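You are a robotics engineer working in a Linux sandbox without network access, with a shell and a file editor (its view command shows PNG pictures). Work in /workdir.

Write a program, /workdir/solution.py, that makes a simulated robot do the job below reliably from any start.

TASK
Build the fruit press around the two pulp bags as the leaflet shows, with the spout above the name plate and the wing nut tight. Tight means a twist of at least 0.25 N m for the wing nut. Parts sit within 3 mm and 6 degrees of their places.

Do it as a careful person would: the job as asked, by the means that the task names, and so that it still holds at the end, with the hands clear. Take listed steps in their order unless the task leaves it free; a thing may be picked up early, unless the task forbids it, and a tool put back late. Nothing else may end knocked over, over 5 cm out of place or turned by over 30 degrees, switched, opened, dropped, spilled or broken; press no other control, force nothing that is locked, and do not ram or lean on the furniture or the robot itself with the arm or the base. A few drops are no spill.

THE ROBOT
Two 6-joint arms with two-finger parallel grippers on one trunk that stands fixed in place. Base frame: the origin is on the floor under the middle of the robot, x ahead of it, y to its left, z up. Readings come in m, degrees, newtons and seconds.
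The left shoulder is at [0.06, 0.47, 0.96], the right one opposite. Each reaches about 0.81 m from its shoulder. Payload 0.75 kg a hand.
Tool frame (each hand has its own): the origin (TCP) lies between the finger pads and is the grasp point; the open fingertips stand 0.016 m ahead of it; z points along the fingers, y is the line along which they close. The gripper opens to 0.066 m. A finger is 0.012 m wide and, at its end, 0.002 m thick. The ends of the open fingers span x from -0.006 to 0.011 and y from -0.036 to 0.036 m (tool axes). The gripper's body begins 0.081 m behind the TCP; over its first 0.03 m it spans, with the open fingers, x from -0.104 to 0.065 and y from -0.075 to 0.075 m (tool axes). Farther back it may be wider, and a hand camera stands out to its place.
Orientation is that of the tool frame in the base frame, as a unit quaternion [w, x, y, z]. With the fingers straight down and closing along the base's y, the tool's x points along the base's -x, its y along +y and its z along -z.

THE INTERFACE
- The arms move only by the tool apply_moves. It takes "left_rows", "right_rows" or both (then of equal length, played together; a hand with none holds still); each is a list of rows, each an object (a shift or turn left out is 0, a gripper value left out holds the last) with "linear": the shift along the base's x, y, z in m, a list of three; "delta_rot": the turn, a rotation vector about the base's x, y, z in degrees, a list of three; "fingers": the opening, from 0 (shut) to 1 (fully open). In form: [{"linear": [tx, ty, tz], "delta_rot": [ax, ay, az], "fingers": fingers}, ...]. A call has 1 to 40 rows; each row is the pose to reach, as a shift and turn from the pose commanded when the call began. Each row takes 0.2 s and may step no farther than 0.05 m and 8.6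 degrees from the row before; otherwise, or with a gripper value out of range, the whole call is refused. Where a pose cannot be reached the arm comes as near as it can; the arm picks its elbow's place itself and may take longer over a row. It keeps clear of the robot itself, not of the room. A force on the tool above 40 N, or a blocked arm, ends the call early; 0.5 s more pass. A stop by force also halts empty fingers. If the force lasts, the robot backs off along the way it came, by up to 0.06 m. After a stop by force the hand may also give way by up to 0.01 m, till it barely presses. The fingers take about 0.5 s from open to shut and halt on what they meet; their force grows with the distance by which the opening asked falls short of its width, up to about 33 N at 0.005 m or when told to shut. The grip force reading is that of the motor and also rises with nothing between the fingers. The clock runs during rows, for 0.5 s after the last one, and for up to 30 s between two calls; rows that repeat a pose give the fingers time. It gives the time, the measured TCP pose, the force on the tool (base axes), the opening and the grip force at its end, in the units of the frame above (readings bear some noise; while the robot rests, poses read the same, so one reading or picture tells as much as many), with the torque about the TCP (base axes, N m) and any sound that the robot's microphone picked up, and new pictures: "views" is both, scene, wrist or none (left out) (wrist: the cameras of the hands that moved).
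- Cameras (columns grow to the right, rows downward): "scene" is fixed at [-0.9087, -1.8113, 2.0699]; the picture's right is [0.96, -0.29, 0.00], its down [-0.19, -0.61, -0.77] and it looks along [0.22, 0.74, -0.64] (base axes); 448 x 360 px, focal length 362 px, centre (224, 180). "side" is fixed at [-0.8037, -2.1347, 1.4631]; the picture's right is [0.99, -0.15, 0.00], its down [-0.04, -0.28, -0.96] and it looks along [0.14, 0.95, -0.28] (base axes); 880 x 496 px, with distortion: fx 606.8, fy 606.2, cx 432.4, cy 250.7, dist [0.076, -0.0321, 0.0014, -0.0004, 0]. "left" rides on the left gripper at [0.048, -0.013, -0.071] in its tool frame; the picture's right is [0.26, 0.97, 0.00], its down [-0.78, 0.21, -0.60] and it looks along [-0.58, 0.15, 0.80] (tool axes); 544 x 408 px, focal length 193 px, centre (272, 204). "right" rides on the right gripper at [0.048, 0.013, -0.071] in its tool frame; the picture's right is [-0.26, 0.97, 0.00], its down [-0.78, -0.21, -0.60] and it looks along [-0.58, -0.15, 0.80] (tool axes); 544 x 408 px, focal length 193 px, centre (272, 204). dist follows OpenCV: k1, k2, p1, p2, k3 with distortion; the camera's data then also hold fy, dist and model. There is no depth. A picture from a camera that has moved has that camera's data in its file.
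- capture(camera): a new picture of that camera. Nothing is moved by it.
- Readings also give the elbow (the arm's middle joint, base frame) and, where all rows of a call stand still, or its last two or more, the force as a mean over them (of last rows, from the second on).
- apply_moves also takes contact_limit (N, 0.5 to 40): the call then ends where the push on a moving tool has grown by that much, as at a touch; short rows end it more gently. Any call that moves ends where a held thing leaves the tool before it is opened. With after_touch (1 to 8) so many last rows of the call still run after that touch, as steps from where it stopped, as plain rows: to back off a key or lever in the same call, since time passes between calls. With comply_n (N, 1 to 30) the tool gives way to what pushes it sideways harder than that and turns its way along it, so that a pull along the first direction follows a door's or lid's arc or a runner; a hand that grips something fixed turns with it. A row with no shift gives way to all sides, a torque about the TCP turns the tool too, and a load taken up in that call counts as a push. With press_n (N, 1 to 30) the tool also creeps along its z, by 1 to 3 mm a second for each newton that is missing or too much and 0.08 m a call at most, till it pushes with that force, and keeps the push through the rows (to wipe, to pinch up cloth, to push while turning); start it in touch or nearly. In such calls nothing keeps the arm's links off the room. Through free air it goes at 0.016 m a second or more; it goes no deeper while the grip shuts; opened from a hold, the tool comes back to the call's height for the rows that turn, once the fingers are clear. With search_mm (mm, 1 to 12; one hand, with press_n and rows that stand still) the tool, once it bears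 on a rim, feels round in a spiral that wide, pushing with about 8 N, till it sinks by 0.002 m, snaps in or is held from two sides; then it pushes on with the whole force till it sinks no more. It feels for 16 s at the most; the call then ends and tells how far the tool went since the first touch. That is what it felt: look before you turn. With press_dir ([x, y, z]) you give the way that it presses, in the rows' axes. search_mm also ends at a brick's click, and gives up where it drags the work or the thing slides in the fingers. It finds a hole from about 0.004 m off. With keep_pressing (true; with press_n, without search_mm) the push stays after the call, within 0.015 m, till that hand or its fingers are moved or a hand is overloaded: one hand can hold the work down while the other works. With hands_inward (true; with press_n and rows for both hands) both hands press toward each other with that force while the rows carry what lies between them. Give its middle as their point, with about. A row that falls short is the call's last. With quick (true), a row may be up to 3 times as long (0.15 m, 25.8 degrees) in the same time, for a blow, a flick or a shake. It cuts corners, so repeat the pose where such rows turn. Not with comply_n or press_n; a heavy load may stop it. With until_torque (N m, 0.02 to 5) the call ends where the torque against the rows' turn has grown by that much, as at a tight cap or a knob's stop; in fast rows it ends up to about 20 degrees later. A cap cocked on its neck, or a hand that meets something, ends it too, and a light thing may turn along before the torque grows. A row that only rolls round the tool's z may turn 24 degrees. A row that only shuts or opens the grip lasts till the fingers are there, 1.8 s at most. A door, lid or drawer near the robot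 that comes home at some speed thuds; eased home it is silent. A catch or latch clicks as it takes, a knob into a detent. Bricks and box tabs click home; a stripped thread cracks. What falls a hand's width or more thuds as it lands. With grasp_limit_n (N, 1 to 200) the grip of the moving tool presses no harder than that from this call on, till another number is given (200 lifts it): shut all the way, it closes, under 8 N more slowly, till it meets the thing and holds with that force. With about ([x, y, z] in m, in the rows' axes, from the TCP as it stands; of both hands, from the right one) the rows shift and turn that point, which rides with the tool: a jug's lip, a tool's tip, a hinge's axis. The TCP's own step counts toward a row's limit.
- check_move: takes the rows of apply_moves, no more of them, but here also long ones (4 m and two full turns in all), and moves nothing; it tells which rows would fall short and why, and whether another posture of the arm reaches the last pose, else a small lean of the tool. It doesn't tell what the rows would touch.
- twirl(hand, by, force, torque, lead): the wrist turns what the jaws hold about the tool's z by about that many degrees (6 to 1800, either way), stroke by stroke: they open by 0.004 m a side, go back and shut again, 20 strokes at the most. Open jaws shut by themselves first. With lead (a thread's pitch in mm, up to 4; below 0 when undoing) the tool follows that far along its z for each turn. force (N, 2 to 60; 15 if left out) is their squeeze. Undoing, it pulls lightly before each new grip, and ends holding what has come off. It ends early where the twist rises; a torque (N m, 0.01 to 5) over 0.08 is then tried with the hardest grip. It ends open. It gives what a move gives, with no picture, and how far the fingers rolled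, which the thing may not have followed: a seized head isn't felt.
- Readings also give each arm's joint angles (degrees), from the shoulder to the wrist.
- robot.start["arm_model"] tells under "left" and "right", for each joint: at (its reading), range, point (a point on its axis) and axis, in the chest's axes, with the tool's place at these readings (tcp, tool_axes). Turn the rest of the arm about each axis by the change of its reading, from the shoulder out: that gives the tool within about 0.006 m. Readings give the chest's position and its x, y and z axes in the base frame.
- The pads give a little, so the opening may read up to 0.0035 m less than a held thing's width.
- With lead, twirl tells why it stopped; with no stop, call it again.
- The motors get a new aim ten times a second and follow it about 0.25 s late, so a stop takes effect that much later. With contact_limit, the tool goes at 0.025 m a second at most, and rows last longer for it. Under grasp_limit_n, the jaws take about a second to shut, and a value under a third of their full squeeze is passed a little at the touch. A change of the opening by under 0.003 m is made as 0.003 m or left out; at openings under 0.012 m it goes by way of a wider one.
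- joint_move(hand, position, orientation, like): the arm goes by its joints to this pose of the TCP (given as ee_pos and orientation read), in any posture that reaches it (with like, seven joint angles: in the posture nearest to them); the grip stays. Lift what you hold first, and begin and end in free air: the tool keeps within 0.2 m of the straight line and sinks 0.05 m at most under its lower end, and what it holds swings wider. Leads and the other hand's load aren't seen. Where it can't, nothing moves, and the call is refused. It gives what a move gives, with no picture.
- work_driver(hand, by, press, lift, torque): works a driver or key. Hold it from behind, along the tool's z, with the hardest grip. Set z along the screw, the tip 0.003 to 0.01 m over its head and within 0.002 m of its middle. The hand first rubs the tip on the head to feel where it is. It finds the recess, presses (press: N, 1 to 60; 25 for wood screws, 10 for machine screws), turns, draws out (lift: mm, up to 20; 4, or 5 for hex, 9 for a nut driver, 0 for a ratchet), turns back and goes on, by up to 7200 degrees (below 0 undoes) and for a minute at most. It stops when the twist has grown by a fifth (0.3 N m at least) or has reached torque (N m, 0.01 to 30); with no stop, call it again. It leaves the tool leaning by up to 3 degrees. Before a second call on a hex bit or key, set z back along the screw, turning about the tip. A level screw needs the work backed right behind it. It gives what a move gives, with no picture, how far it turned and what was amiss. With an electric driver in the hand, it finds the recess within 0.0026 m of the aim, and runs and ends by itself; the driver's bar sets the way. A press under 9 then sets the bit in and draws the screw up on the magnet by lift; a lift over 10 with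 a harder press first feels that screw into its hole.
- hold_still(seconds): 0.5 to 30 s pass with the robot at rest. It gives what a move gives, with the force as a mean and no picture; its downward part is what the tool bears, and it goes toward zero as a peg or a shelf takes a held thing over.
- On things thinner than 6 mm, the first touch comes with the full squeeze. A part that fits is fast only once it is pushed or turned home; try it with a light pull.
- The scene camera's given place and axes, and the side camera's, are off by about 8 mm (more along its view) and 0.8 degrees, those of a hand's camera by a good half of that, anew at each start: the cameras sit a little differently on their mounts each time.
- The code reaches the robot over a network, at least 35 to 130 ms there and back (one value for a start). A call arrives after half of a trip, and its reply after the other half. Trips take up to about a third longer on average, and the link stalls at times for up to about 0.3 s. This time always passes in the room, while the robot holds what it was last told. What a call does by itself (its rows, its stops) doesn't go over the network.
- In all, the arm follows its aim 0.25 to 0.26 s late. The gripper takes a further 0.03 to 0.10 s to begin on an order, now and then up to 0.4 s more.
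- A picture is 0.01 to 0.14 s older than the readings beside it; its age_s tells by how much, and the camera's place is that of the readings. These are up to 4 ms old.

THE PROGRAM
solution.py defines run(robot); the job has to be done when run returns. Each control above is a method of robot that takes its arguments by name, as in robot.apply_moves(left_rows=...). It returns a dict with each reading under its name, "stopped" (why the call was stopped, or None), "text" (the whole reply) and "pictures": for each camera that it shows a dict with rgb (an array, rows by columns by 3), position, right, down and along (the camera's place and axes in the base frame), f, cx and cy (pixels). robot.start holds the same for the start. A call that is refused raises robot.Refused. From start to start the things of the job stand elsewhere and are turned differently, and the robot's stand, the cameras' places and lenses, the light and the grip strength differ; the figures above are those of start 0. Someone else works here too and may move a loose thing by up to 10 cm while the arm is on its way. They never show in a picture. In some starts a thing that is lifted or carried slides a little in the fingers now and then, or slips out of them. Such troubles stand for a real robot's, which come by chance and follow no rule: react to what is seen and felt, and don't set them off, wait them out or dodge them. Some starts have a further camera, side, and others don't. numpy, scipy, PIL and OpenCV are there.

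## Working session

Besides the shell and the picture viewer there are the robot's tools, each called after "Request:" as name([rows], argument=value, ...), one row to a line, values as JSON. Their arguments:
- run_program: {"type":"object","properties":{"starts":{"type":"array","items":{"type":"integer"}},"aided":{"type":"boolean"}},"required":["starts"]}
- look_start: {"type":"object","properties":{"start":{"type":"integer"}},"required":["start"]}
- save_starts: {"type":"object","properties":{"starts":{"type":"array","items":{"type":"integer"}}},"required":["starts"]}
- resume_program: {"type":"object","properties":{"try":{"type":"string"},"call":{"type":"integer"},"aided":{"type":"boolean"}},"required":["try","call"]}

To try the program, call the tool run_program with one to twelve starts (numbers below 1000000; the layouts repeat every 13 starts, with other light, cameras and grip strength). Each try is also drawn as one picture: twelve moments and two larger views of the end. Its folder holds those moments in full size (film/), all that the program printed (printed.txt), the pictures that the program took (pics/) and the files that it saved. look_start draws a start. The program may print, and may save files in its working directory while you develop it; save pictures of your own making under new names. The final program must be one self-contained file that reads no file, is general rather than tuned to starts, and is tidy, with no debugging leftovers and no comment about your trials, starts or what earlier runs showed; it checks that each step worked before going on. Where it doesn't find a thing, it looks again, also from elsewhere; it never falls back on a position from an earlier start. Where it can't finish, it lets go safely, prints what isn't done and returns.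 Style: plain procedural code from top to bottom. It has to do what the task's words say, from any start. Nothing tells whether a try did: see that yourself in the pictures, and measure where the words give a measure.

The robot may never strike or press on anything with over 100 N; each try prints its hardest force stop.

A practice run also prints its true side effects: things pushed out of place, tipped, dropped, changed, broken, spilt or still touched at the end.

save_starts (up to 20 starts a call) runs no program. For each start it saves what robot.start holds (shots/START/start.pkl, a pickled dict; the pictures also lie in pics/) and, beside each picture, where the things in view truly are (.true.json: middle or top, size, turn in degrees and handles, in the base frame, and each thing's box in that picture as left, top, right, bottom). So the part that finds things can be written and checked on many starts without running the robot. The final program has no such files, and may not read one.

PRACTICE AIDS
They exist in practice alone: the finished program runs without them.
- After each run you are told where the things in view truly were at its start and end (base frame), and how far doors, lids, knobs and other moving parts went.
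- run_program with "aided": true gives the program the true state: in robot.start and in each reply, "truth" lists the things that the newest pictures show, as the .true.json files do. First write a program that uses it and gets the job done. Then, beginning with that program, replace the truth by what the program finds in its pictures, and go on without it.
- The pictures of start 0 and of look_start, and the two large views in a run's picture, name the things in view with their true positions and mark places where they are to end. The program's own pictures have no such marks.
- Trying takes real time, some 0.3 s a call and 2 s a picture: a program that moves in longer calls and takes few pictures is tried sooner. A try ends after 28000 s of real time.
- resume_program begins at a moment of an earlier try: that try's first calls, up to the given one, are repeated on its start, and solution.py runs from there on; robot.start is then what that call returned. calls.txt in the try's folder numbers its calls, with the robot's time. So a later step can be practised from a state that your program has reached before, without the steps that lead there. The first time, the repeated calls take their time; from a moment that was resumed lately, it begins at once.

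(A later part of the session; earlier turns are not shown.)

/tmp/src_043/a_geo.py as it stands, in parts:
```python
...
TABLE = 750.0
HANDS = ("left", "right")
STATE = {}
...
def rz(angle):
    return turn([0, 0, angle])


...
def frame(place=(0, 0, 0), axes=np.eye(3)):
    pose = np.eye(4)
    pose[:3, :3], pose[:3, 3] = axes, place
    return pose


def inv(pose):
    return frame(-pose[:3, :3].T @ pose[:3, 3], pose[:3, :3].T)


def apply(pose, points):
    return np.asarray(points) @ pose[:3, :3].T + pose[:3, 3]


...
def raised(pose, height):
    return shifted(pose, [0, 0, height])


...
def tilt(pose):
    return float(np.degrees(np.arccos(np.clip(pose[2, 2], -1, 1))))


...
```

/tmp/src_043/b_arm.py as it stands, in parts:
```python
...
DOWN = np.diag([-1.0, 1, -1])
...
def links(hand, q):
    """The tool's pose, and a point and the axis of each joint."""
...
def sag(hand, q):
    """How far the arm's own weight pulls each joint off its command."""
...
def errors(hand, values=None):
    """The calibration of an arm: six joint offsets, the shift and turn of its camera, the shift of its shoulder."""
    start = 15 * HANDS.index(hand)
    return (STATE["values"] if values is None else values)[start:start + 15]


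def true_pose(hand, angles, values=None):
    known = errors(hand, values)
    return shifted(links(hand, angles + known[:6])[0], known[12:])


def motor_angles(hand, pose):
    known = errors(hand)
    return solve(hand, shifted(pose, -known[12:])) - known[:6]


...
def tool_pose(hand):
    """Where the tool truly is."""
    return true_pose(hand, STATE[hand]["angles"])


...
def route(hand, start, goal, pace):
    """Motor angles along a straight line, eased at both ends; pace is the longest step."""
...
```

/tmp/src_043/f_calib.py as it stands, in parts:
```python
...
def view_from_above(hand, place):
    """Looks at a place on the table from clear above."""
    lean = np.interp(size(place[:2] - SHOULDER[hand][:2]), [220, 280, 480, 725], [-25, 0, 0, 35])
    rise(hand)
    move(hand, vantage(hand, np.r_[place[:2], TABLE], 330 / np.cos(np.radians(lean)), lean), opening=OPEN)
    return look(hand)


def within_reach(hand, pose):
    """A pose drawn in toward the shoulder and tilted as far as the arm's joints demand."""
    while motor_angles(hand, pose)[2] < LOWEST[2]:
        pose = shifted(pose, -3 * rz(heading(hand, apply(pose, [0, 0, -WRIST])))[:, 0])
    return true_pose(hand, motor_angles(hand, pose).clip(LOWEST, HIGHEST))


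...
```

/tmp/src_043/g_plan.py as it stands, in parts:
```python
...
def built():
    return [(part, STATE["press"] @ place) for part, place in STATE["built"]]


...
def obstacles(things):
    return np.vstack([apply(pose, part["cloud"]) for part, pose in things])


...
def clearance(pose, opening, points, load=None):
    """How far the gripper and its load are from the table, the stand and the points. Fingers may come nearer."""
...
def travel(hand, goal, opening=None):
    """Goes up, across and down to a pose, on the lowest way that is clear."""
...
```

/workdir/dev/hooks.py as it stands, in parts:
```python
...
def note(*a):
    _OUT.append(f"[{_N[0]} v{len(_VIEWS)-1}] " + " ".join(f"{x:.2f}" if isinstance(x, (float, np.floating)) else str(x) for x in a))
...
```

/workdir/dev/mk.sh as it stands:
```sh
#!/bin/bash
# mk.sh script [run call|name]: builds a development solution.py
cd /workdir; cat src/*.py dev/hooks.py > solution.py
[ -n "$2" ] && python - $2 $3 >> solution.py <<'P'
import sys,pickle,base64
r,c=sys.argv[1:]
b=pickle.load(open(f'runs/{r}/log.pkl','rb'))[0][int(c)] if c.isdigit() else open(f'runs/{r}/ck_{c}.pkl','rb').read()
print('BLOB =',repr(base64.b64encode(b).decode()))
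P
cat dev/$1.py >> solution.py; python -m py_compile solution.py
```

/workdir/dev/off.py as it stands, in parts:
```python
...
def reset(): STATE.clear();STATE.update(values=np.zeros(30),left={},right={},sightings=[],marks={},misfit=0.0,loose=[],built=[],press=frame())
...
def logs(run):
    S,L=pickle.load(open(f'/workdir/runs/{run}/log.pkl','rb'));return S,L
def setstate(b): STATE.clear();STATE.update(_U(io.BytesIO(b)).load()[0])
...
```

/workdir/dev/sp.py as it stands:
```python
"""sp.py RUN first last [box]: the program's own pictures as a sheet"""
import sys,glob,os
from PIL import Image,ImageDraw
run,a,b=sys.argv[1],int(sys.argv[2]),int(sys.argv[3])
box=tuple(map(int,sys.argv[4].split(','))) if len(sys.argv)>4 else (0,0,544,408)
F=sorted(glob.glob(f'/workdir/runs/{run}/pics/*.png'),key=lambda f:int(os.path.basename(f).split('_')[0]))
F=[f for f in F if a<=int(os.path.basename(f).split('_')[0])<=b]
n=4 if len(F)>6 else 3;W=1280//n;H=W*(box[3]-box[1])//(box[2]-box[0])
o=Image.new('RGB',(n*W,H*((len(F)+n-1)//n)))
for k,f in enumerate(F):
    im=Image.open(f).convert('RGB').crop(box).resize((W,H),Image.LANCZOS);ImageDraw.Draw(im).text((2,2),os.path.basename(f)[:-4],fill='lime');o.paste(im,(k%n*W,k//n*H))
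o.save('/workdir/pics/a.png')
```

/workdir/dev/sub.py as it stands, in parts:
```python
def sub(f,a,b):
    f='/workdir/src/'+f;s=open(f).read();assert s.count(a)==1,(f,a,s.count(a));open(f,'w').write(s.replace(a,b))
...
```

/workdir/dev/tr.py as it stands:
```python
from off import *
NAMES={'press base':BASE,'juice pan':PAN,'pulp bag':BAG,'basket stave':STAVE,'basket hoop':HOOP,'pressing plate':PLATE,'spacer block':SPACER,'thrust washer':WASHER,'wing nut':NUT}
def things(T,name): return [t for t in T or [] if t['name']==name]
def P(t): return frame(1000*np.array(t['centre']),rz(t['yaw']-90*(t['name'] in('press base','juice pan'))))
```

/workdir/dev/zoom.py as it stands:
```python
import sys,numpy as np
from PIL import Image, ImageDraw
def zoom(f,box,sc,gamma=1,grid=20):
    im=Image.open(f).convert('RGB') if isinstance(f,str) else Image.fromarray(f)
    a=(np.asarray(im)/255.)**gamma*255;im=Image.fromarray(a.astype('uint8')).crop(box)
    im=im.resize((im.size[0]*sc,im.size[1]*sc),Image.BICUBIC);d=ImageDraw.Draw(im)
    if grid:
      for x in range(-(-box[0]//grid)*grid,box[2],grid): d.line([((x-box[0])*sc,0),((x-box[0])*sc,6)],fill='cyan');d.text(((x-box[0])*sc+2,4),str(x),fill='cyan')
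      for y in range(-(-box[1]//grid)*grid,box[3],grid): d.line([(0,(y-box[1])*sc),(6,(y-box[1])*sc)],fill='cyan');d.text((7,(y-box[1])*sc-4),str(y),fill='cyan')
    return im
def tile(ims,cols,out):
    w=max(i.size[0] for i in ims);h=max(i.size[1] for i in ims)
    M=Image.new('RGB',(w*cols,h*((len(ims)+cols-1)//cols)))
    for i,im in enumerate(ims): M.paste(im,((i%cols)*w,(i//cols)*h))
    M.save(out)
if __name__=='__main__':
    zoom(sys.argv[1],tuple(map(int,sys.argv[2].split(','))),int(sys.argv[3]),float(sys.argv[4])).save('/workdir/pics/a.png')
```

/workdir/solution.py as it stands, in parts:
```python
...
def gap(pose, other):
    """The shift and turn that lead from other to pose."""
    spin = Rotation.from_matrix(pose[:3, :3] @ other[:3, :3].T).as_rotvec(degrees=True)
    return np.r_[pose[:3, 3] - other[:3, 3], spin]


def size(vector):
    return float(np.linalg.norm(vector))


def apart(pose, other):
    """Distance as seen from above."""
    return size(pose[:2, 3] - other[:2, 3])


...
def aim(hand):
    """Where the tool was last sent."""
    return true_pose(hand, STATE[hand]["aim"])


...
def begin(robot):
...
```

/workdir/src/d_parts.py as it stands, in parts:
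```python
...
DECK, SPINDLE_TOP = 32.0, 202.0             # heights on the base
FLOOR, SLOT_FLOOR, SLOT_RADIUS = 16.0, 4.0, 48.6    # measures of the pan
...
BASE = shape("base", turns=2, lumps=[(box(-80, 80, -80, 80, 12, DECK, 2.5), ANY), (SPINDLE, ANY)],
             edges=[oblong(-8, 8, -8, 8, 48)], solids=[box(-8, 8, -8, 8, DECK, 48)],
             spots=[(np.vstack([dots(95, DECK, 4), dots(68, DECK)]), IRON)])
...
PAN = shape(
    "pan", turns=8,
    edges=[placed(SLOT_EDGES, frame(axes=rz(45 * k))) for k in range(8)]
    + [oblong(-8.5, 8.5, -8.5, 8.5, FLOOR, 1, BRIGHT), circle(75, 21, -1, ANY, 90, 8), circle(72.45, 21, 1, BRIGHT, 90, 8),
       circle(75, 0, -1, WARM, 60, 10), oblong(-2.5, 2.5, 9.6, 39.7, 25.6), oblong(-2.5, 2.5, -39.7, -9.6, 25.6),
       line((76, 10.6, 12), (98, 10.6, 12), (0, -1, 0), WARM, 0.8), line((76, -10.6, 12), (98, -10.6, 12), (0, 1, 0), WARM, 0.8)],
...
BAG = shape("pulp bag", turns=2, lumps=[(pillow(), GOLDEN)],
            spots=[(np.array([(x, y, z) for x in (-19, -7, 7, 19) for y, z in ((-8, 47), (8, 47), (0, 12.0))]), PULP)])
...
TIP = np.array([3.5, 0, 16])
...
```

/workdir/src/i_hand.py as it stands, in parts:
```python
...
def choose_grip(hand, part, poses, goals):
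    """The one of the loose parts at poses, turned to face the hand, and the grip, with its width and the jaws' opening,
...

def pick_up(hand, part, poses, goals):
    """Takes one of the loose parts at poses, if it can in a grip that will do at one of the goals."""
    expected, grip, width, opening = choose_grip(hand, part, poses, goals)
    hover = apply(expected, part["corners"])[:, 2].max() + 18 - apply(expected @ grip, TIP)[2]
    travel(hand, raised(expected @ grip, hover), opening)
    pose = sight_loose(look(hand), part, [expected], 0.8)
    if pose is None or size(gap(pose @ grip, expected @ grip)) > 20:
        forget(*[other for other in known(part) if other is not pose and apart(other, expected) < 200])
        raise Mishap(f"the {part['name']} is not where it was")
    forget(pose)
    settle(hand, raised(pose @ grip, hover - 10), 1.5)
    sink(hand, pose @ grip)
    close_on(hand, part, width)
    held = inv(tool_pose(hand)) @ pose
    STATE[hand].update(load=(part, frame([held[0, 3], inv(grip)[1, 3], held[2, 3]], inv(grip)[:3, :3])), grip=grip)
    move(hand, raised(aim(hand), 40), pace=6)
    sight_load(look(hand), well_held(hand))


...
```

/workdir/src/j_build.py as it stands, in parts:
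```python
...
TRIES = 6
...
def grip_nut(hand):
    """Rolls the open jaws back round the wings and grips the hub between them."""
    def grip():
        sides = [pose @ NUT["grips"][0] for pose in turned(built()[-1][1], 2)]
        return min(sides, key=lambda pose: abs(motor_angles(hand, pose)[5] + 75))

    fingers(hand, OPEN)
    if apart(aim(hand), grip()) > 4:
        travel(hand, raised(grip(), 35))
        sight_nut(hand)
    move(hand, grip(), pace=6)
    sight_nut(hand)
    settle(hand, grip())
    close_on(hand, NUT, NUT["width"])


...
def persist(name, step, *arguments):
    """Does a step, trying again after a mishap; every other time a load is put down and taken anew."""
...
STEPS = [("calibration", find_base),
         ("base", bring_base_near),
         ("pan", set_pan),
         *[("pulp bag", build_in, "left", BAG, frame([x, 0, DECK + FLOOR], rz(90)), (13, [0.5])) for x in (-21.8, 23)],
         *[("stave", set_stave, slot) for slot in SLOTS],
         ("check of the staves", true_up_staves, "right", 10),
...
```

View /workdir/pics/a.png

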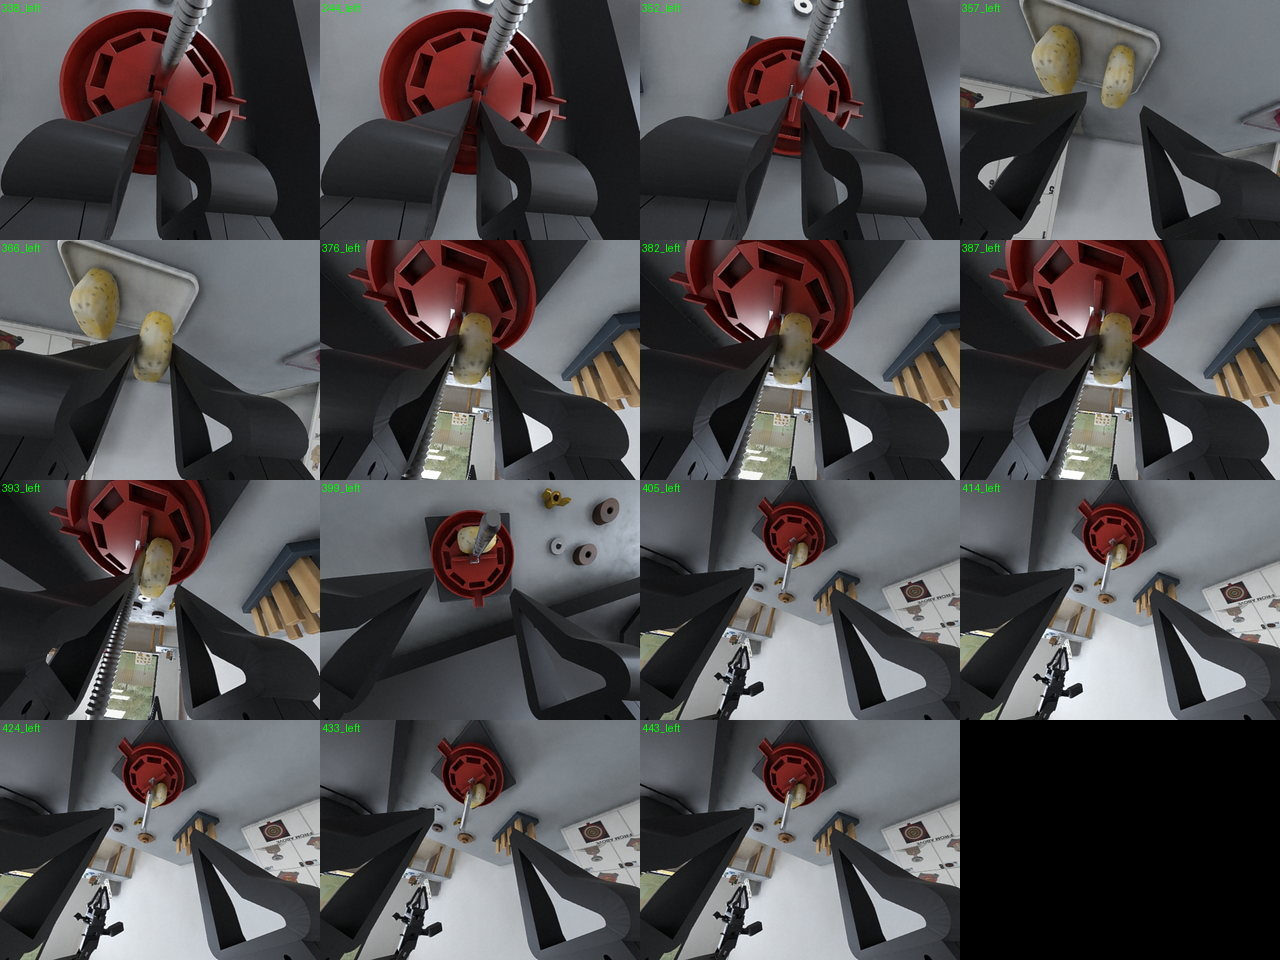

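```bash
cd /workdir/dev; cat > r21.py <<'E'
from off import *
import off
np.set_printoptions(precision=0)
def fsend(hand,path,opening=None,gain=0,**o):
    arm=STATE[hand];f=sys._getframe(1);who=[]
    while f: who.append(f.f_code.co_name);f=f.f_back
    if opening is not None: arm['opening']=opening
    pts=obstacles(built());P=[links(hand,q)[0] for q in path]
    print(who[1:3],len(path),P[-1][:3,3],path[-1],'op',arm['opening'],np.array([clearance(p,arm['opening'],pts) for p in P]))
    arm['aim']=arm['angles']=path[-1];STATE['reply']={'stopped':None,'time':0};return True
off.send=fsend;off.look=lambda h:None
reset();press=frame([332,-115,TABLE],rz(169));bag=frame([352,-126,TABLE+48],rz(-104))
STATE.update(loose=[(BAG,bag)],press=press,built=[(BASE,frame()),(PAN,frame([0,0,DECK]))],busy='left',brought=False)
h='left';q=motor_angles(h,frame([380,200,1030],DOWN));STATE[h].update(load=None,troubles=[],aim=q,angles=q,opening=66)
view_from_above(h,press[:3,3])
place=frame([-21.8,0,DECK+FLOOR],rz(90))
expected,grip,width,opening=choose_grip(h,BAG,[bag],[press@place@o for o in BAG['alike']])
print([i for i,g in enumerate(BAG['grips']) if g is grip],opening)
hover=apply(expected,BAG["corners"])[:,2].max()+18-apply(expected@grip,TIP)[2]
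travel(h,raised(expected@grip,hover),opening)
E
python r21.py; sed -n 355,366p ../runs/045_start143/calls.txt; cd ..; ls runs/045_start117/pics | grep png | sort -n | tail -42 | tr '\n' ' '
```

```text
['view_from_above', '<module>'] 17 [ 300.  -15. 1020.] [63. 21. 73.  1. 63. -2.] op 66.0 [40. 40. 40. 40. 40. 40. 40. 40. 40. 40. 40. 40. 40. 40. 40. 40. 40.]
[] 66.0
['travel', '<module>'] 24 [ 345. -124.  993.] [ 76.  53.  32. -45.  73.  67.] op 66.0 [40. 40. 40. 40. 40. 40. 40. 40. 40. 40. 40. 40. 38. 32. 27. 27. 30. 33. 36. 36. 32. 32. 32. 38.]
['travel', '<module>'] 9 [ 345. -124.  884.] [ 76.  56.  47. -51.  60.  82.] op 66.0 [38. 31. 30. 31. 28. 22. 22. 22. 23.]
355 1007.7 s apply_moves
356 1009.7 s apply_moves
357 1011.5 s apply_moves
358 1013.3 s apply_moves
359 1015.4 s apply_moves
360 1020.5 s apply_moves
361 1024.2 s apply_moves
362 1025.0 s apply_moves
363 1031.1 s apply_moves
364 1034.7 s apply_moves
365 1036.6 s apply_moves
366 1038.5 s apply_moves
865_left.png 870_left.png 874_left.png 877_left.png 882_right.png 885_right.png 892_right.png 902_right.png 911_right.png 914_right.png 921_right.png 929_right.png 938_right.png 943_right.png 953_right.png 963_right.png 972_right.png 975_right.png 982_right.png 991_right.png 999_right.png 1003_right.png 1011_right.png 1020_right.png 1029_right.png 1033_right.png 1039_right.png 1045_right.png 1048_right.png 1059_right.png 1070_right.png 1081_right.png 1090_right.png 1101_right.png 1112_right.png 1123_right.png 1134_right.png 1146_right.png 1156_right.png 1164_right.png 1175_right.png 1201_right.png 
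```

```bash
cd /workdir; ls runs/045_start117/pics | grep png | sort -n | tail -3; tail -2 runs/045_start117/calls.txt; ls runs/045_start117/pics | grep -c png;  ls runs/045_start117/pics | grep png | sort -n | awk -F_ '$1>1200' | tr '\n' ' '; python dev/sp.py 045_start117 1100 1500 100,0,444,280 && echo ok
```

```text
1164_right.png
1175_right.png
1201_right.png
1131 3178.9 s apply_moves
1132 3180.2 s apply_moves
192
1201_right.png ok
```

```bash
cd /workdir; python dev/sp.py 045_start117 1029 1500 120,40,424,280 && echo ok; sed -n 1085,1132p runs/045_start117/calls.txt | awk '{printf "%s:%.1f ", $1, $2-p; p=$2}'
```

```text
ok
1085:3070.7 1086:5.9 1087:1.6 1088:2.1 1089:5.0 1090:3.9 1091:0.8 1092:4.2 1093:3.2 1094:3.3 1095:3.2 1096:1.9 1097:5.8 1098:1.7 1099:2.0 1100:5.1 1101:3.8 1102:0.9 1103:4.2 1104:3.2 1105:3.3 1106:3.3 1107:1.8 1108:4.9 1109:1.0 1110:1.1 1111:1.0 1112:1.1 1113:1.1 1114:1.0 1115:1.0 1116:1.1 1117:1.0 1118:1.1 1119:1.0 1120:1.1 1121:1.0 1122:1.1 1123:1.0 1124:1.1 1125:1.2 1126:2.3 1127:0.8 1128:3.0 1129:1.9 1130:2.0 1131:5.1 1132:1.3 
```

View /workdir/pics/a.png

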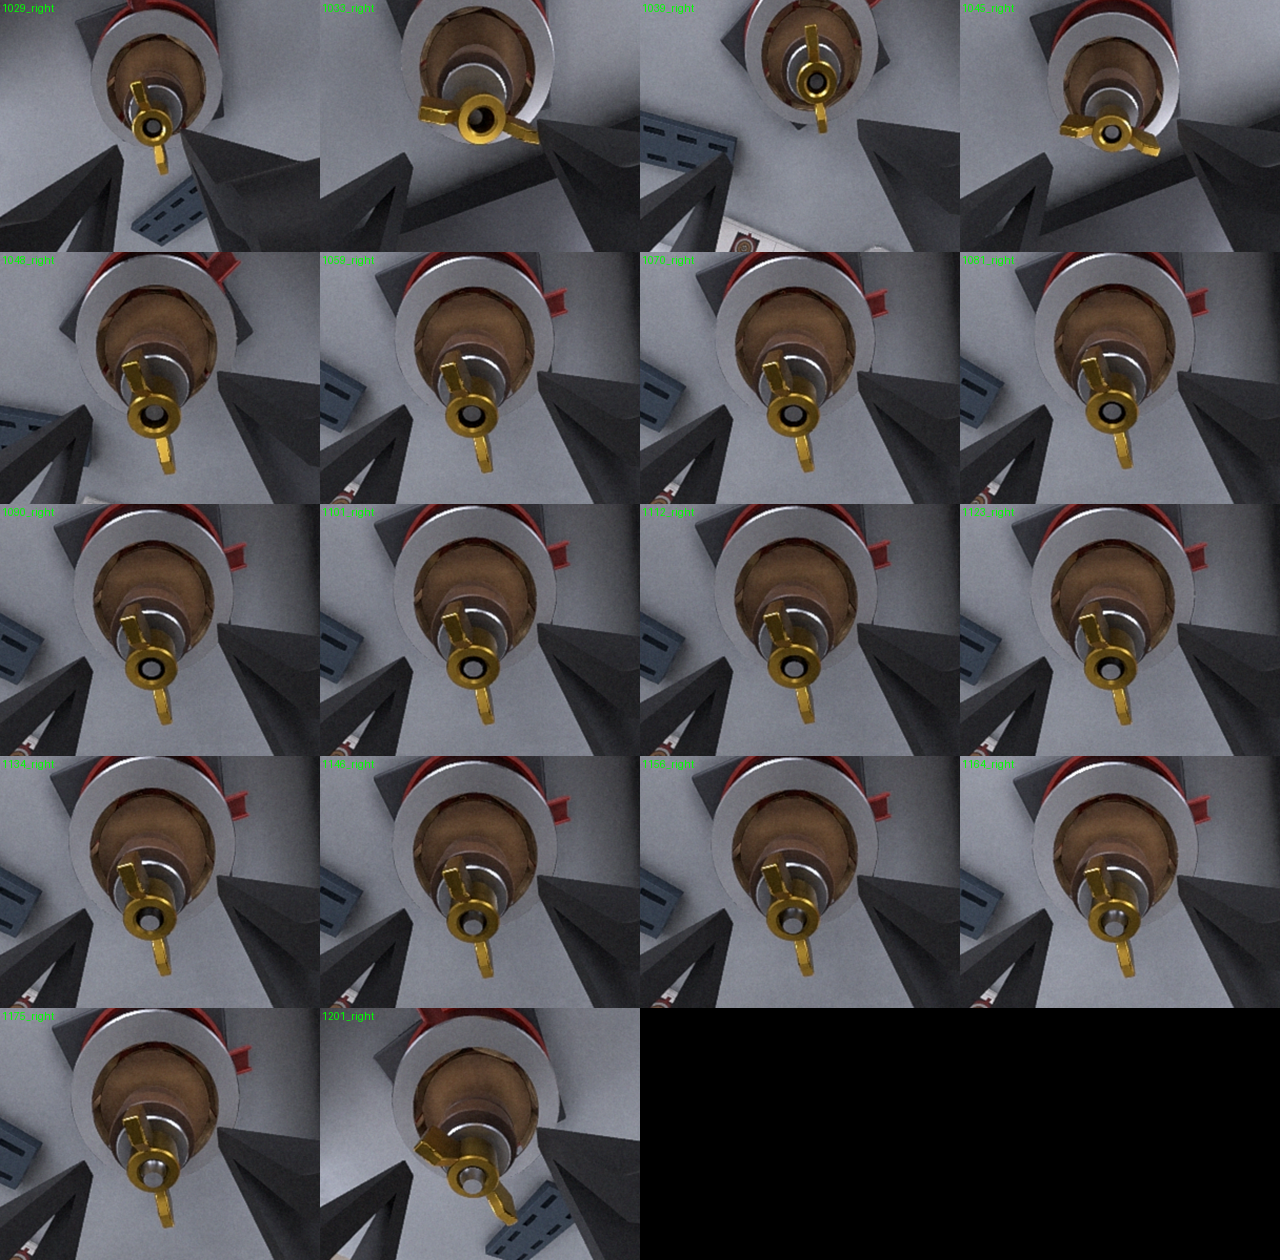

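```bash
cd /workdir; cp solution.py /tmp/final_045.py; cp -r src /tmp/src_045; cat > /tmp/ed.py <<'E'
import sys; sys.path.insert(0,'/workdir/dev')
from sub import sub, redo
sub('j_build.py','    if apart(aim(hand), grip()) > 4:','    if size(gap(aim(hand), grip())[:3] * [1, 1, 0.4]) > 4:')
E
python /tmp/ed.py; cat > dev/s13.py <<'E'
def main(robot):
    begin(robot)
    try:
        while STATE["step"] < 5:
            note("STEP", STATE["step"], STEPS[STATE["step"]][0], STATE["reply"]["time"])
            persist(*STEPS[STATE["step"]]); STATE["step"] += 1
    except RuntimeError as e:
        print("gave up")
def run(robot, _run=run):
    _run(robot)
    raise SystemError("development build: ends here on purpose")
E
dev/mk.sh s13; echo built
```

```text
built
```

Request:
run_program(starts=[143], aided=true)

```text
start 143: the program crashed; ended at 1016 s after 356 calls; force stops 0; side effects: none; picture: runs/046_start143/film.png
truly, at the start (base frame, m): press base middle [0.547, 0.023, 0.851], turned -88.0 degrees; juice pan middle [0.541, 0.205, 0.763], turned -86.0 degrees; pulp bag middle [0.634, 0.364, 0.781], turned -2.0 degrees; pulp bag middle [0.636, 0.424, 0.781], turned -2.0 degrees; basket stave middle [0.557, -0.141, 0.798], turned -71.0 degrees; basket stave middle [0.574, -0.19, 0.798], turned -71.0 degrees; basket stave middle [0.591, -0.239, 0.798], turned -71.0 degrees; basket stave middle [0.607, -0.288, 0.798], turned -71.0 degrees; basket stave middle [0.611, -0.123, 0.798], turned -71.0 degrees; basket stave middle [0.627, -0.172, 0.798], turned -71.0 degrees; basket stave middle [0.644, -0.221, 0.798], turned -71.0 degrees; basket stave middle [0.66, -0.271, 0.798], turned -71.0 degrees; basket hoop middle [0.46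, 0.425, 0.758], turned -72.0 degrees; pressing plate middle [0.496, -0.42, 0.765], turned -75.0 degrees; spacer block middle [0.484, -0.102, 0.759], turned -88.0 degrees; spacer block middle [0.484, -0.171, 0.759], turned -106.0 degrees
truly, at the end (base frame, m): press base middle [0.333, -0.113, 0.851], turned -101.0 degrees; juice pan middle [0.323, -0.112, 0.795], turned -101.0 degrees; pulp bag middle [0.312, -0.11, 0.826], turned -101.0 degrees; pulp bag middle [0.356, -0.119, 0.826], turned -103.0 degrees; basket stave middle [0.557, -0.141, 0.798], turned -71.0 degrees; basket stave middle [0.574, -0.19, 0.798], turned -71.0 degrees; basket stave middle [0.591, -0.239, 0.798], turned -71.0 degrees; basket stave middle [0.607, -0.288, 0.798], turned -71.0 degrees; basket stave middle [0.611, -0.123, 0.798], turned -71.0 degrees; basket stave middle [0.627, -0.172, 0.798], turned -71.0 degrees; basket stave middle [0.644, -0.221, 0.798], turned -71.0 degrees; basket stave middle [0.66, -0.271, 0.798], turned -71.0 degrees; basket hoop middle [0.46, 0.425, 0.758], turned -72.0 degrees; pressing plate middle [0.496, -0.42, 0.765], turned -75.0 degrees; spacer block middle [0.27, -0.381, 0.759], turned -126.0 degrees; spacer block middle [0.353, -0.441, 0.759], turned -139.0 degrees
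Traceback (most recent call last):
  File "solution.py", line 1813, in run
    raise SystemError("development build: ends here on purpose")
SystemError: development build: ends here on purpose
```

```bash
cd /workdir; grep -n "SITS\|STEP\|down\|miss" runs/046_start143/notes.txt | tail -16 | cut -c1-150; awk '{d=$2-p; p=$2; if($1>325) printf "%s:%.1f ", $1, d}' runs/045_start143/calls.txt
```

```text
69:[268 v46] down 0 [ 0.2 -0.5  1.8 -0.5 -0.1 -0.2]
72:[271 v47] SITS pan 2.06 [ 0.4 -0.3  1.3  0.1 -0.4 -0.4]
73:[271 v47] STEP 3 pulp bag 774.30
82:[295 v50] miss [ 0.7 -1.9  3.3 -0.1 -0.1 -1.2]
86:[300 v51] miss [ 0.4  1.2 -3.8  0.3  0.2 -0.1]
90:[305 v52] miss [ 0.5 -0.2  0.3 -0.   0.1  0. ]
91:[308 v52] down 0.50 [ 1.3 -2.6  8.6 -1.1 -0.8 -0.3]
95:[314 v53] miss [-0.6  1.9 -1.3  0.3  0.3 -0.1]
99:[319 v54] miss [-0.1 -1.1  2.2 -0.1 -0.1 -0.1]
100:[322 v54] down 0.50 [ 0.6 -0.5  0.8 -0.6 -0.1  0.1]
103:[325 v55] SITS pulp bag 1.98 [ 1.  -1.1  0.  -0.  -0.  -2. ]
104:[325 v55] STEP 4 pulp bag 927.90
113:[346 v58] miss [ 2.1 -1.5  0.9 -0.2 -0.2 -0. ]
117:[351 v59] miss [ 0.  -0.4 -0.2 -0.2 -0.1  0.1]
118:[353 v59] down 0.50 [ 0.7 -0.4  1.4 -0.3 -0.2  0.1]
121:[356 v60] SITS pulp bag 1.90 [ 0.2 -0.5  0.   0.  -0.  -0.1]
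326:0.8 327:3.8 328:3.2 329:3.3 330:3.2 331:0.8 332:3.7 333:3.2 334:3.3 335:3.2 336:0.8 337:2.7 338:3.3 339:3.2 340:2.0 341:3.7 342:0.8 343:3.8 344:5.0 345:1.7 346:2.0 347:0.8 348:4.5 349:1.8 350:2.4 351:5.0 352:3.2 353:0.8 354:5.9 355:3.6 356:2.0 357:1.8 358:1.8 359:2.1 360:5.1 361:3.7 362:0.8 363:6.1 364:3.6 365:1.9 366:1.9 367:1.8 368:1.8 369:5.1 370:3.6 371:0.9 372:6.0 373:3.6 374:1.9 375:1.9 376:1.8 377:2.2 378:5.1 379:3.6 380:0.9 381:6.0 382:3.6 383:2.0 384:1.8 385:1.9 386:2.0 387:5.1 388:3.6 389:0.8 390:6.0 391:3.7 392:2.0 393:1.9 394:1.8 395:2.2 396:5.1 397:3.6 
```

```bash
cd /workdir; cat > dev/s14.py <<'E'
def main(robot):
    global TRIES
    begin(robot); STATE["brought"] = True; TRIES = 2
    for h in HANDS:
        a = STATE[h]["angles"]; STATE[h].update(aim=a, command=links(h, a - sag(h, a))[0])
    try:
        persist(*STEPS[3])
    except RuntimeError as e:
        print("gave up")
def run(robot, _run=run):
    _run(robot)
    raise SystemError("development build")
E
dev/mk.sh s14 046_start143 324; echo built
```

```text
built
```

Request:
resume_program(try="045_start143", call=341, aided=true)

```text
start 143: the program crashed; ended at 1007 s after 15 calls; force stops 1, the hardest at 41 N; side effects: none; picture: runs/047_start143/film.png
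truly, at the start (base frame, m): press base middle [0.547, 0.023, 0.851], turned -88.0 degrees; juice pan middle [0.541, 0.205, 0.763], turned -86.0 degrees; pulp bag middle [0.634, 0.364, 0.781], turned -2.0 degrees; pulp bag middle [0.636, 0.424, 0.781], turned -2.0 degrees; basket stave middle [0.557, -0.141, 0.798], turned -71.0 degrees; basket stave middle [0.574, -0.19, 0.798], turned -71.0 degrees; basket stave middle [0.591, -0.239, 0.798], turned -71.0 degrees; basket stave middle [0.607, -0.288, 0.798], turned -71.0 degrees; basket stave middle [0.611, -0.123, 0.798], turned -71.0 degrees; basket stave middle [0.627, -0.172, 0.798], turned -71.0 degrees; basket stave middle [0.644, -0.221, 0.798], turned -71.0 degrees; basket stave middle [0.66, -0.271, 0.798], turned -71.0 degrees; basket hoop middle [0.46, 0.425, 0.758], turned -72.0 degrees; pressing plate middle [0.496, -0.42, 0.765], turned -75.0 degrees; spacer block middle [0.484, -0.102, 0.759], turned -88.0 degrees; spacer block middle [0.484, -0.171, 0.759], turned -106.0 degrees
truly, at the end (base frame, m): press base middle [0.332, -0.115, 0.851], turned -101.0 degrees; juice pan middle [0.321, -0.113, 0.795], turned -101.0 degrees; pulp bag middle [0.634, 0.364, 0.781], turned -2.0 degrees; pulp bag middle [0.352, -0.123, 0.826], turned -103.0 degrees; basket stave middle [0.557, -0.141, 0.798], turned -71.0 degrees; basket stave middle [0.574, -0.19, 0.798], turned -71.0 degrees; basket stave middle [0.591, -0.239, 0.798], turned -71.0 degrees; basket stave middle [0.607, -0.288, 0.798], turned -71.0 degrees; basket stave middle [0.611, -0.123, 0.798], turned -71.0 degrees; basket stave middle [0.627, -0.172, 0.798], turned -71.0 degrees; basket stave middle [0.644, -0.221, 0.798], turned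 -71.0 degrees; basket stave middle [0.66, -0.271, 0.798], turned -71.0 degrees; basket hoop middle [0.46, 0.425, 0.758], turned -72.0 degrees; pressing plate middle [0.496, -0.42, 0.765], turned -75.0 degrees; spacer block middle [0.272, -0.381, 0.759], turned -126.0 degrees; spacer block middle [0.352, -0.439, 0.759], turned -122.0 degrees
Mishap at the pulp bag: the pulp bag does not sit at its place.
Mishap at the pulp bag: stopped in row 8 (left hand): the force on the tool passed its limit at 41 N (the readings are from after the stop).
gave up
Traceback (most recent call last):
  File "solution.py", line 1815, in run
    raise SystemError("development build")
SystemError: development build
```

```bash
cd /workdir/dev; cut -c1-130 ../runs/047_start143/notes.txt | grep -v sight_loose | head -20; cat > r22.py <<'E'
from tr import *
np.set_printoptions(precision=0)
S,L=logs(sys.argv[1])
for n in sorted(L):
    setstate(S[n]);h=L[n]['hand'];T=tool_pose(h);pts=obstacles(built());loc=apply(inv(T),pts)
    top=apply(inv(T),apply(STATE['press'],[0,0,SPINDLE_TOP]))
    print(n,L[n]['who'][-3],L[n]['rows'],T[:3,3],STATE[h]['angles'],'op %.0f'%STATE[h]['opening'],'clr %.0f'%clearance(T,STATE[h]['opening'],pts),'spindle top in tool',top,L[n][h+'_force'],bool(L[n]['stopped']))
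print([(p['name'],X[:3,3],tilt(X)) for p,X in STATE['loose'] if p is BAG],180-tilt(T))
E
python r22.py 047_start143; ls ../runs/047_start143/film
```

```text
[325 v0] check_seat pulp bag 0.53 0.61 [-2.7 -4.2  0.1  0.   0.  -2.9]
[325 v0] check_seat pulp bag 0.55 0.64 [-2.9 -3.8  0.5  0.3  0.3 -3.2]
[325 v0] SITS pulp bag 1.88 [-2.7 -4.2  0.1  0.   0.  -2.9]
[330 v1] check_seat pulp bag 0.43 0.51 [-2.1 -5.7 -0.   0.   0.   0.6]
[330 v1] check_seat pulp bag 0.46 0.55 [-2.4 -5.8 -0.6  0.3  0.6  0.7]
[330 v1] SITS pulp bag 1.52 [-2.1 -5.7 -0.   0.   0.   0.6]
[330 v1] MISHAP the pulp bag does not sit at its place
[336 v2] find_press base 0.59 0.73 [-1.6 -1.9  0.  -0.1  0.1 -0.3]
[339 v2] STOPPED stopped in row 8 (left hand): the force on the tool passed its limit at 41 N (the readings are from after the sto
[339 v2] MISHAP stopped in row 8 (left hand): the force on the tool passed its limit at 41 N (the readings are from after the stop
[339 v2] real 24.01 cpu 4.75 MB 228
325 check_seat 1 [357. -94. 877.] [ 56.  54.  42.  22.  67. -52.] op 36 clr 16 spindle top in tool [-51. -19. -60.] [3.3, -5.4, 0.7] False
326 travel 12 [ 347.  -80. 1000.] [ 56.  48.  30.  21.  83. -47.] op 36 clr 40 spindle top in tool [-9. -7. 57.] [4.6, -6.9, 2.3] False
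327 travel 22 [295. -84. 991.] [  71.   40.   45.  -12.   76. -132.] op 66 clr 40 spindle top in tool [28.  6. 54.] [4.7, -12.7, 1.7] False
328 travel 5 [289. -83. 990.] [  72.   39.   47.  -14.   75. -138.] op 66 clr 40 spindle top in tool [32.  1. 56.] [-1.1, 1.1, -1.1] False
329 travel 7 [290. -86. 940.] [  72.   40.   56.  -15.   66. -134.] op 66 clr 36 spindle top in tool [51. -1. 10.] [-1.0, 2.1, -0.1] False
330 close_view 1 [291. -87. 940.] [  72.   40.   56.  -15.   65. -134.] op 66 clr 35 spindle top in tool [50. -1. 10.] [0.4, -0.9, 1.0] False
331 let_off 6 [290. -85. 936.] [  72.   40.   57.  -15.   65. -134.] op 66 clr 36 spindle top in tool [53. -1.  6.] [2.7, -6.3, 0.9] False
332 rise 6 [290. -84. 958.] [  72.   40.   53.  -15.   70. -136.] op 66 clr 36 spindle top in tool [44.  0. 27.] [-0.9, 2.3, -1.7] False
333 rise 8 [ 290.  -87. 1010.] [  72.   41.   41.  -14.   79. -139.] op 66 clr 40 spindle top in tool [21. -2. 73.] [2.0, -7.7, 2.2] False
334 view_from_above 22 [ 297.  -32. 1018.] [ 65.  25.  65.  -1.  68. -38.] op 66 clr 40 spindle top in tool [-46.  31.  93.] [4.2, -7.9, 2.3] False
335 view_from_above 12 [ 298.  -14. 1021.] [63. 21. 71.  3. 65. -3.] op 66 clr 40 spindle top in tool [-68.  -8. 103.] [0.8, -0.6, -2.0] False
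336 view_from_above 1 [ 298.  -14. 1021.] [63. 21. 71.  3. 65. -3.] op 66 clr 40 spindle top in tool [-69. -11. 104.] [1.4, -1.2, -1.2] False
337 travel 22 [357. -97. 994.] [ 50.  37.  64.  56.  50. -76.] op 47 clr 32 spindle top in tool [ 23. -21.  40.] [0.9, -1.2, 3.2] False
338 travel 3 [358. -97. 994.] [ 50.  37.  64.  56.  50. -76.] op 47 clr 32 spindle top in tool [ 23. -22.  40.] [1.7, -0.9, 0.3] False
339 travel 10 [ 353. -100.  942.] [ 50.  40.  71.  69.  46. -92.] op 50 clr 10 spindle top in tool [-17. -17.   8.] [0.4, -1.8, -2.7] True
[('pulp bag', array([632., 368., 751.]), 0.0), ('pulp bag', array([ 354., -120.,  798.]), 2.091309789151873e-06)] 58.80041409828465
00_0s.png
01_49s.png
02_81s.png
03_125s.png
04_183s.png
05_233s.png
06_328s.png
07_405s.png
08_570s.png
09_791s.png
10_880s.png
11_1007s.png
```

```bash
cd /workdir/dev; cat > r23.py <<'E'
from tr import *
np.set_printoptions(precision=0)
S,L=logs('047_start143');setstate(S[338]);h='left'
bag=[X for p,X in STATE['loose'] if p is BAG][-1];place=frame([-21.8,0,DECK+FLOOR],rz(90))
expected,grip,width,opening=choose_grip(h,BAG,[bag],[STATE['press']@place@o for o in BAG['alike']])
G=BAG['grips']+[g for g,_ in BAG['makeshifts']];print([i for i,g in enumerate(G) if g is grip],opening)
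hover=apply(expected,BAG["corners"])[:,2].max()+18-apply(expected@grip,TIP)[2];goal=raised(expected@grip,hover);print(hover,goal[:3,3],180-tilt(goal))
pts=obstacles(built())
for q in route(h,aim(h),goal,30):
    T=true_pose(h,q);print(q,T[:3,3],round(180-tilt(T)),round(clearance(T,opening,pts),1),apply(inv(T),apply(STATE['press'],[0,0,SPINDLE_TOP])))
print(L[339]['left_joint angles'],L[338]['left_joint angles'],L[339]['stopped'], errors(h))
E
python r23.py
```

```text
[5] 47
42.79762208032912 [358. -97. 883.] 54.999999999824595
[ 50.  37.  64.  56.  50. -76.] [358. -97. 992.] 55 30.2 [ 21. -22.  39.]
[ 50.  37.  66.  58.  49. -79.] [358. -97. 978.] 55 21.3 [ 10. -22.  31.]
[ 50.  39.  67.  60.  48. -82.] [358. -97. 960.] 55 11.0 [ -5. -22.  21.]
[ 50.  40.  69.  63.  46. -86.] [358. -97. 938.] 55 9.9 [-23. -22.   8.]
[ 50.  42.  71.  66.  45. -90.] [358. -97. 915.] 55 9.5 [-42. -22.  -5.]
[ 50.  43.  71.  68.  43. -93.] [358. -97. 897.] 55 9.5 [-57. -22. -15.]
[ 50.  45.  72.  69.  42. -94.] [358. -97. 883.] 55 7.8 [-68. -22. -23.]
[50.1, 40.0, 0.0, 70.6, 69.0, 46.2, -92.0] [50.3, 36.6, 0.0, 64.2, 56.2, 50.3, -76.1] stopped in row 8 (left hand): the force on the tool passed its limit at 41 N (the readings are from after the stop); the commanded pose is now the measured one [ 1.  0.  0. -3.  0.  2.  1.  5.  3. -0. -0. -0. -1.  0. -1.]
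```

```bash
cd /workdir; python -c "
from PIL import Image
im=Image.open('runs/047_start143/film.png');print(im.size);im.crop((0,600,1280,1000)).save('pics/b.png')"
```

```text
(1280, 1000)
```

```bash
cd /workdir; cat > /tmp/ed.py <<'E'
import sys; sys.path.insert(0,'/workdir/dev')
from sub import sub, redo
sub('i_hand.py','''def pick_up(hand, part, poses, goals):''','''def clear_of_press(hand, pose, opening):
    """A pose drawn back, where need be, so that the fingers come down well clear of the press."""
    points = obstacles(built())
    poses = [pose] + [within_reach(hand, pose @ frame([0, 0, -back])) for back in (8, 16, 24)]
    return max(poses, key=lambda other: min(20, clearance(other, opening, points)))


def pick_up(hand, part, poses, goals):''')
sub('i_hand.py','''    travel(hand, raised(expected @ grip, hover), opening)
''','''    travel(hand, clear_of_press(hand, raised(expected @ grip, hover), opening), opening)
''')
E
python /tmp/ed.py; sed -i 's/TRIES = 2/TRIES = 4/' dev/s14.py; dev/mk.sh s14 046_start143 324; cat dev/r17.py | cut -c1-200; cd dev; python r17.py 046_start143 'pulp bag' 288 325 | cut -c1-150
```

```text
"""r17.py run part: believed poses of a loose part after each look"""
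from tr import *
run,name=sys.argv[1:3];S,L=logs(run);part=part_named(name);lo,hi=map(int,sys.argv[3:5]) if len(sys.argv)>3 else (0,9999)
N={}
for l in open(f'/workdir/runs/{run}/notes.txt'):
    if 'MISHAP' in l or 'STEP' in l: N.setdefault(int(l[1:].split()[0]),[]).append(l.split('] ')[1].strip().replace('stopped in row','')[:48])
for i,e in enumerate(views(run)):
    F=[x for x in e['fits'] if x[0]==name and x[5] in('sight_loose','sight_load')]
    if not F: continue
    setstate(S[e['call']]);b=max(F,key=lambda x:x[4]['merit']);p=b[4]['pose']
    N.setdefault(e['call'],[]).insert(0,f"v{i} {e['who'][:5]}{'*'*(b[5]=='sight_load')} {b[4]['merit']:.2f} "+','.join(f'{x:.0f}' for x in middle(part,p)-[0,0,750])+f" t{tilt(p):.0f} r{np.degrees(np.a
print(' | '.join(f"{'; '.join(N[n])}"+(f'@{n}' if 'MIS' in N[n][-1] or 'STEP' in N[n][-1] else '') for n in sorted(N) if lo<=n<=hi))
v50 line_* 0.38 355,-112,87 t0 r-0 y-98 | v51 line_* 0.39 356,-116,93 t0 r0 y-100 | v52 line_* 0.38 355,-114,89 t0 r-0 y-101 | v53 line_* 0.39 358,-11
```

Request:
resume_program(try="045_start143", call=341, aided=true)

```text
start 143: the program crashed; ended at 1108 s after 52 calls; force stops 0; side effects: none; picture: runs/048_start143/film.png
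truly, at the start (base frame, m): press base middle [0.547, 0.023, 0.851], turned -88.0 degrees; juice pan middle [0.541, 0.205, 0.763], turned -86.0 degrees; pulp bag middle [0.634, 0.364, 0.781], turned -2.0 degrees; pulp bag middle [0.636, 0.424, 0.781], turned -2.0 degrees; basket stave middle [0.557, -0.141, 0.798], turned -71.0 degrees; basket stave middle [0.574, -0.19, 0.798], turned -71.0 degrees; basket stave middle [0.591, -0.239, 0.798], turned -71.0 degrees; basket stave middle [0.607, -0.288, 0.798], turned -71.0 degrees; basket stave middle [0.611, -0.123, 0.798], turned -71.0 degrees; basket stave middle [0.627, -0.172, 0.798], turned -71.0 degrees; basket stave middle [0.644, -0.221, 0.798], turned -71.0 degrees; basket stave middle [0.66, -0.271, 0.798], turned -71.0 degrees; basket hoop middle [0.46, 0.425, 0.758], turned -72.0 degrees; pressing plate middle [0.496, -0.42, 0.765], turned -75.0 degrees; spacer block middle [0.484, -0.102, 0.759], turned -88.0 degrees; spacer block middle [0.484, -0.171, 0.759], turned -106.0 degrees
truly, at the end (base frame, m): press base middle [0.332, -0.114, 0.851], turned -101.0 degrees; juice pan middle [0.322, -0.113, 0.795], turned -101.0 degrees; pulp bag middle [0.634, 0.364, 0.781], turned -2.0 degrees; pulp bag middle [0.356, -0.119, 0.826], turned -102.0 degrees; basket stave middle [0.557, -0.141, 0.798], turned -71.0 degrees; basket stave middle [0.574, -0.19, 0.798], turned -71.0 degrees; basket stave middle [0.591, -0.239, 0.798], turned -71.0 degrees; basket stave middle [0.607, -0.288, 0.798], turned -71.0 degrees; basket stave middle [0.611, -0.123, 0.798], turned -71.0 degrees; basket stave middle [0.627, -0.172, 0.798], turned -71.0 degrees; basket stave middle [0.644, -0.221, 0.798], turned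 -71.0 degrees; basket stave middle [0.66, -0.271, 0.798], turned -71.0 degrees; basket hoop middle [0.46, 0.425, 0.758], turned -72.0 degrees; pressing plate middle [0.496, -0.42, 0.765], turned -75.0 degrees; spacer block middle [0.272, -0.381, 0.759], turned -126.0 degrees; spacer block middle [0.352, -0.439, 0.759], turned -122.0 degrees
Mishap at the pulp bag: the pulp bag does not sit at its place.
Traceback (most recent call last):
  File "solution.py", line 1822, in run
    raise SystemError("development build")
SystemError: development build
```

Request:
resume_program(try="045_start143", call=389, aided=true)

```text
start 143: the program crashed; ended at 1274 s after 61 calls; force stops 4, the hardest at 53 N; side effects: none; picture: runs/049_start143/film.png
truly, at the start (base frame, m): press base middle [0.547, 0.023, 0.851], turned -88.0 degrees; juice pan middle [0.541, 0.205, 0.763], turned -86.0 degrees; pulp bag middle [0.634, 0.364, 0.781], turned -2.0 degrees; pulp bag middle [0.636, 0.424, 0.781], turned -2.0 degrees; basket stave middle [0.557, -0.141, 0.798], turned -71.0 degrees; basket stave middle [0.574, -0.19, 0.798], turned -71.0 degrees; basket stave middle [0.591, -0.239, 0.798], turned -71.0 degrees; basket stave middle [0.607, -0.288, 0.798], turned -71.0 degrees; basket stave middle [0.611, -0.123, 0.798], turned -71.0 degrees; basket stave middle [0.627, -0.172, 0.798], turned -71.0 degrees; basket stave middle [0.644, -0.221, 0.798], turned -71.0 degrees; basket stave middle [0.66, -0.271, 0.798], turned -71.0 degrees; basket hoop middle [0.46, 0.425, 0.758], turned -72.0 degrees; pressing plate middle [0.496, -0.42, 0.765], turned -75.0 degrees; spacer block middle [0.484, -0.102, 0.759], turned -88.0 degrees; spacer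 block middle [0.484, -0.171, 0.759], turned -106.0 degrees
truly, at the end (base frame, m): press base middle [0.332, -0.115, 0.851], turned -101.0 degrees; juice pan middle [0.322, -0.113, 0.795], turned -101.0 degrees; pulp bag middle [0.634, 0.364, 0.781], turned -2.0 degrees; pulp bag middle [0.355, -0.119, 0.826], turned 78.0 degrees; basket stave middle [0.557, -0.141, 0.798], turned -71.0 degrees; basket stave middle [0.574, -0.19, 0.798], turned -71.0 degrees; basket stave middle [0.591, -0.239, 0.798], turned -71.0 degrees; basket stave middle [0.607, -0.288, 0.798], turned -71.0 degrees; basket stave middle [0.611, -0.123, 0.798], turned -71.0 degrees; basket stave middle [0.627, -0.172, 0.798], turned -71.0 degrees; basket stave middle [0.644, -0.221, 0.798], turned -71.0 degrees; basket stave middle [0.66, -0.271, 0.798], turned -71.0 degrees; basket hoop middle [0.46, 0.425, 0.758], turned -72.0 degrees; pressing plate middle [0.496, -0.42, 0.765], turned -75.0 degrees; spacer block middle [0.272, -0.381, 0.759], turned -126.0 degrees; spacer block middle [0.352, -0.439, 0.759], turned -122.0 degrees
Mishap at the pulp bag: the pulp bag does not sit at its place.
Traceback (most recent call last):
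  File "solution.py", line 1822, in run
    raise SystemError("development build")
SystemError: development build
```

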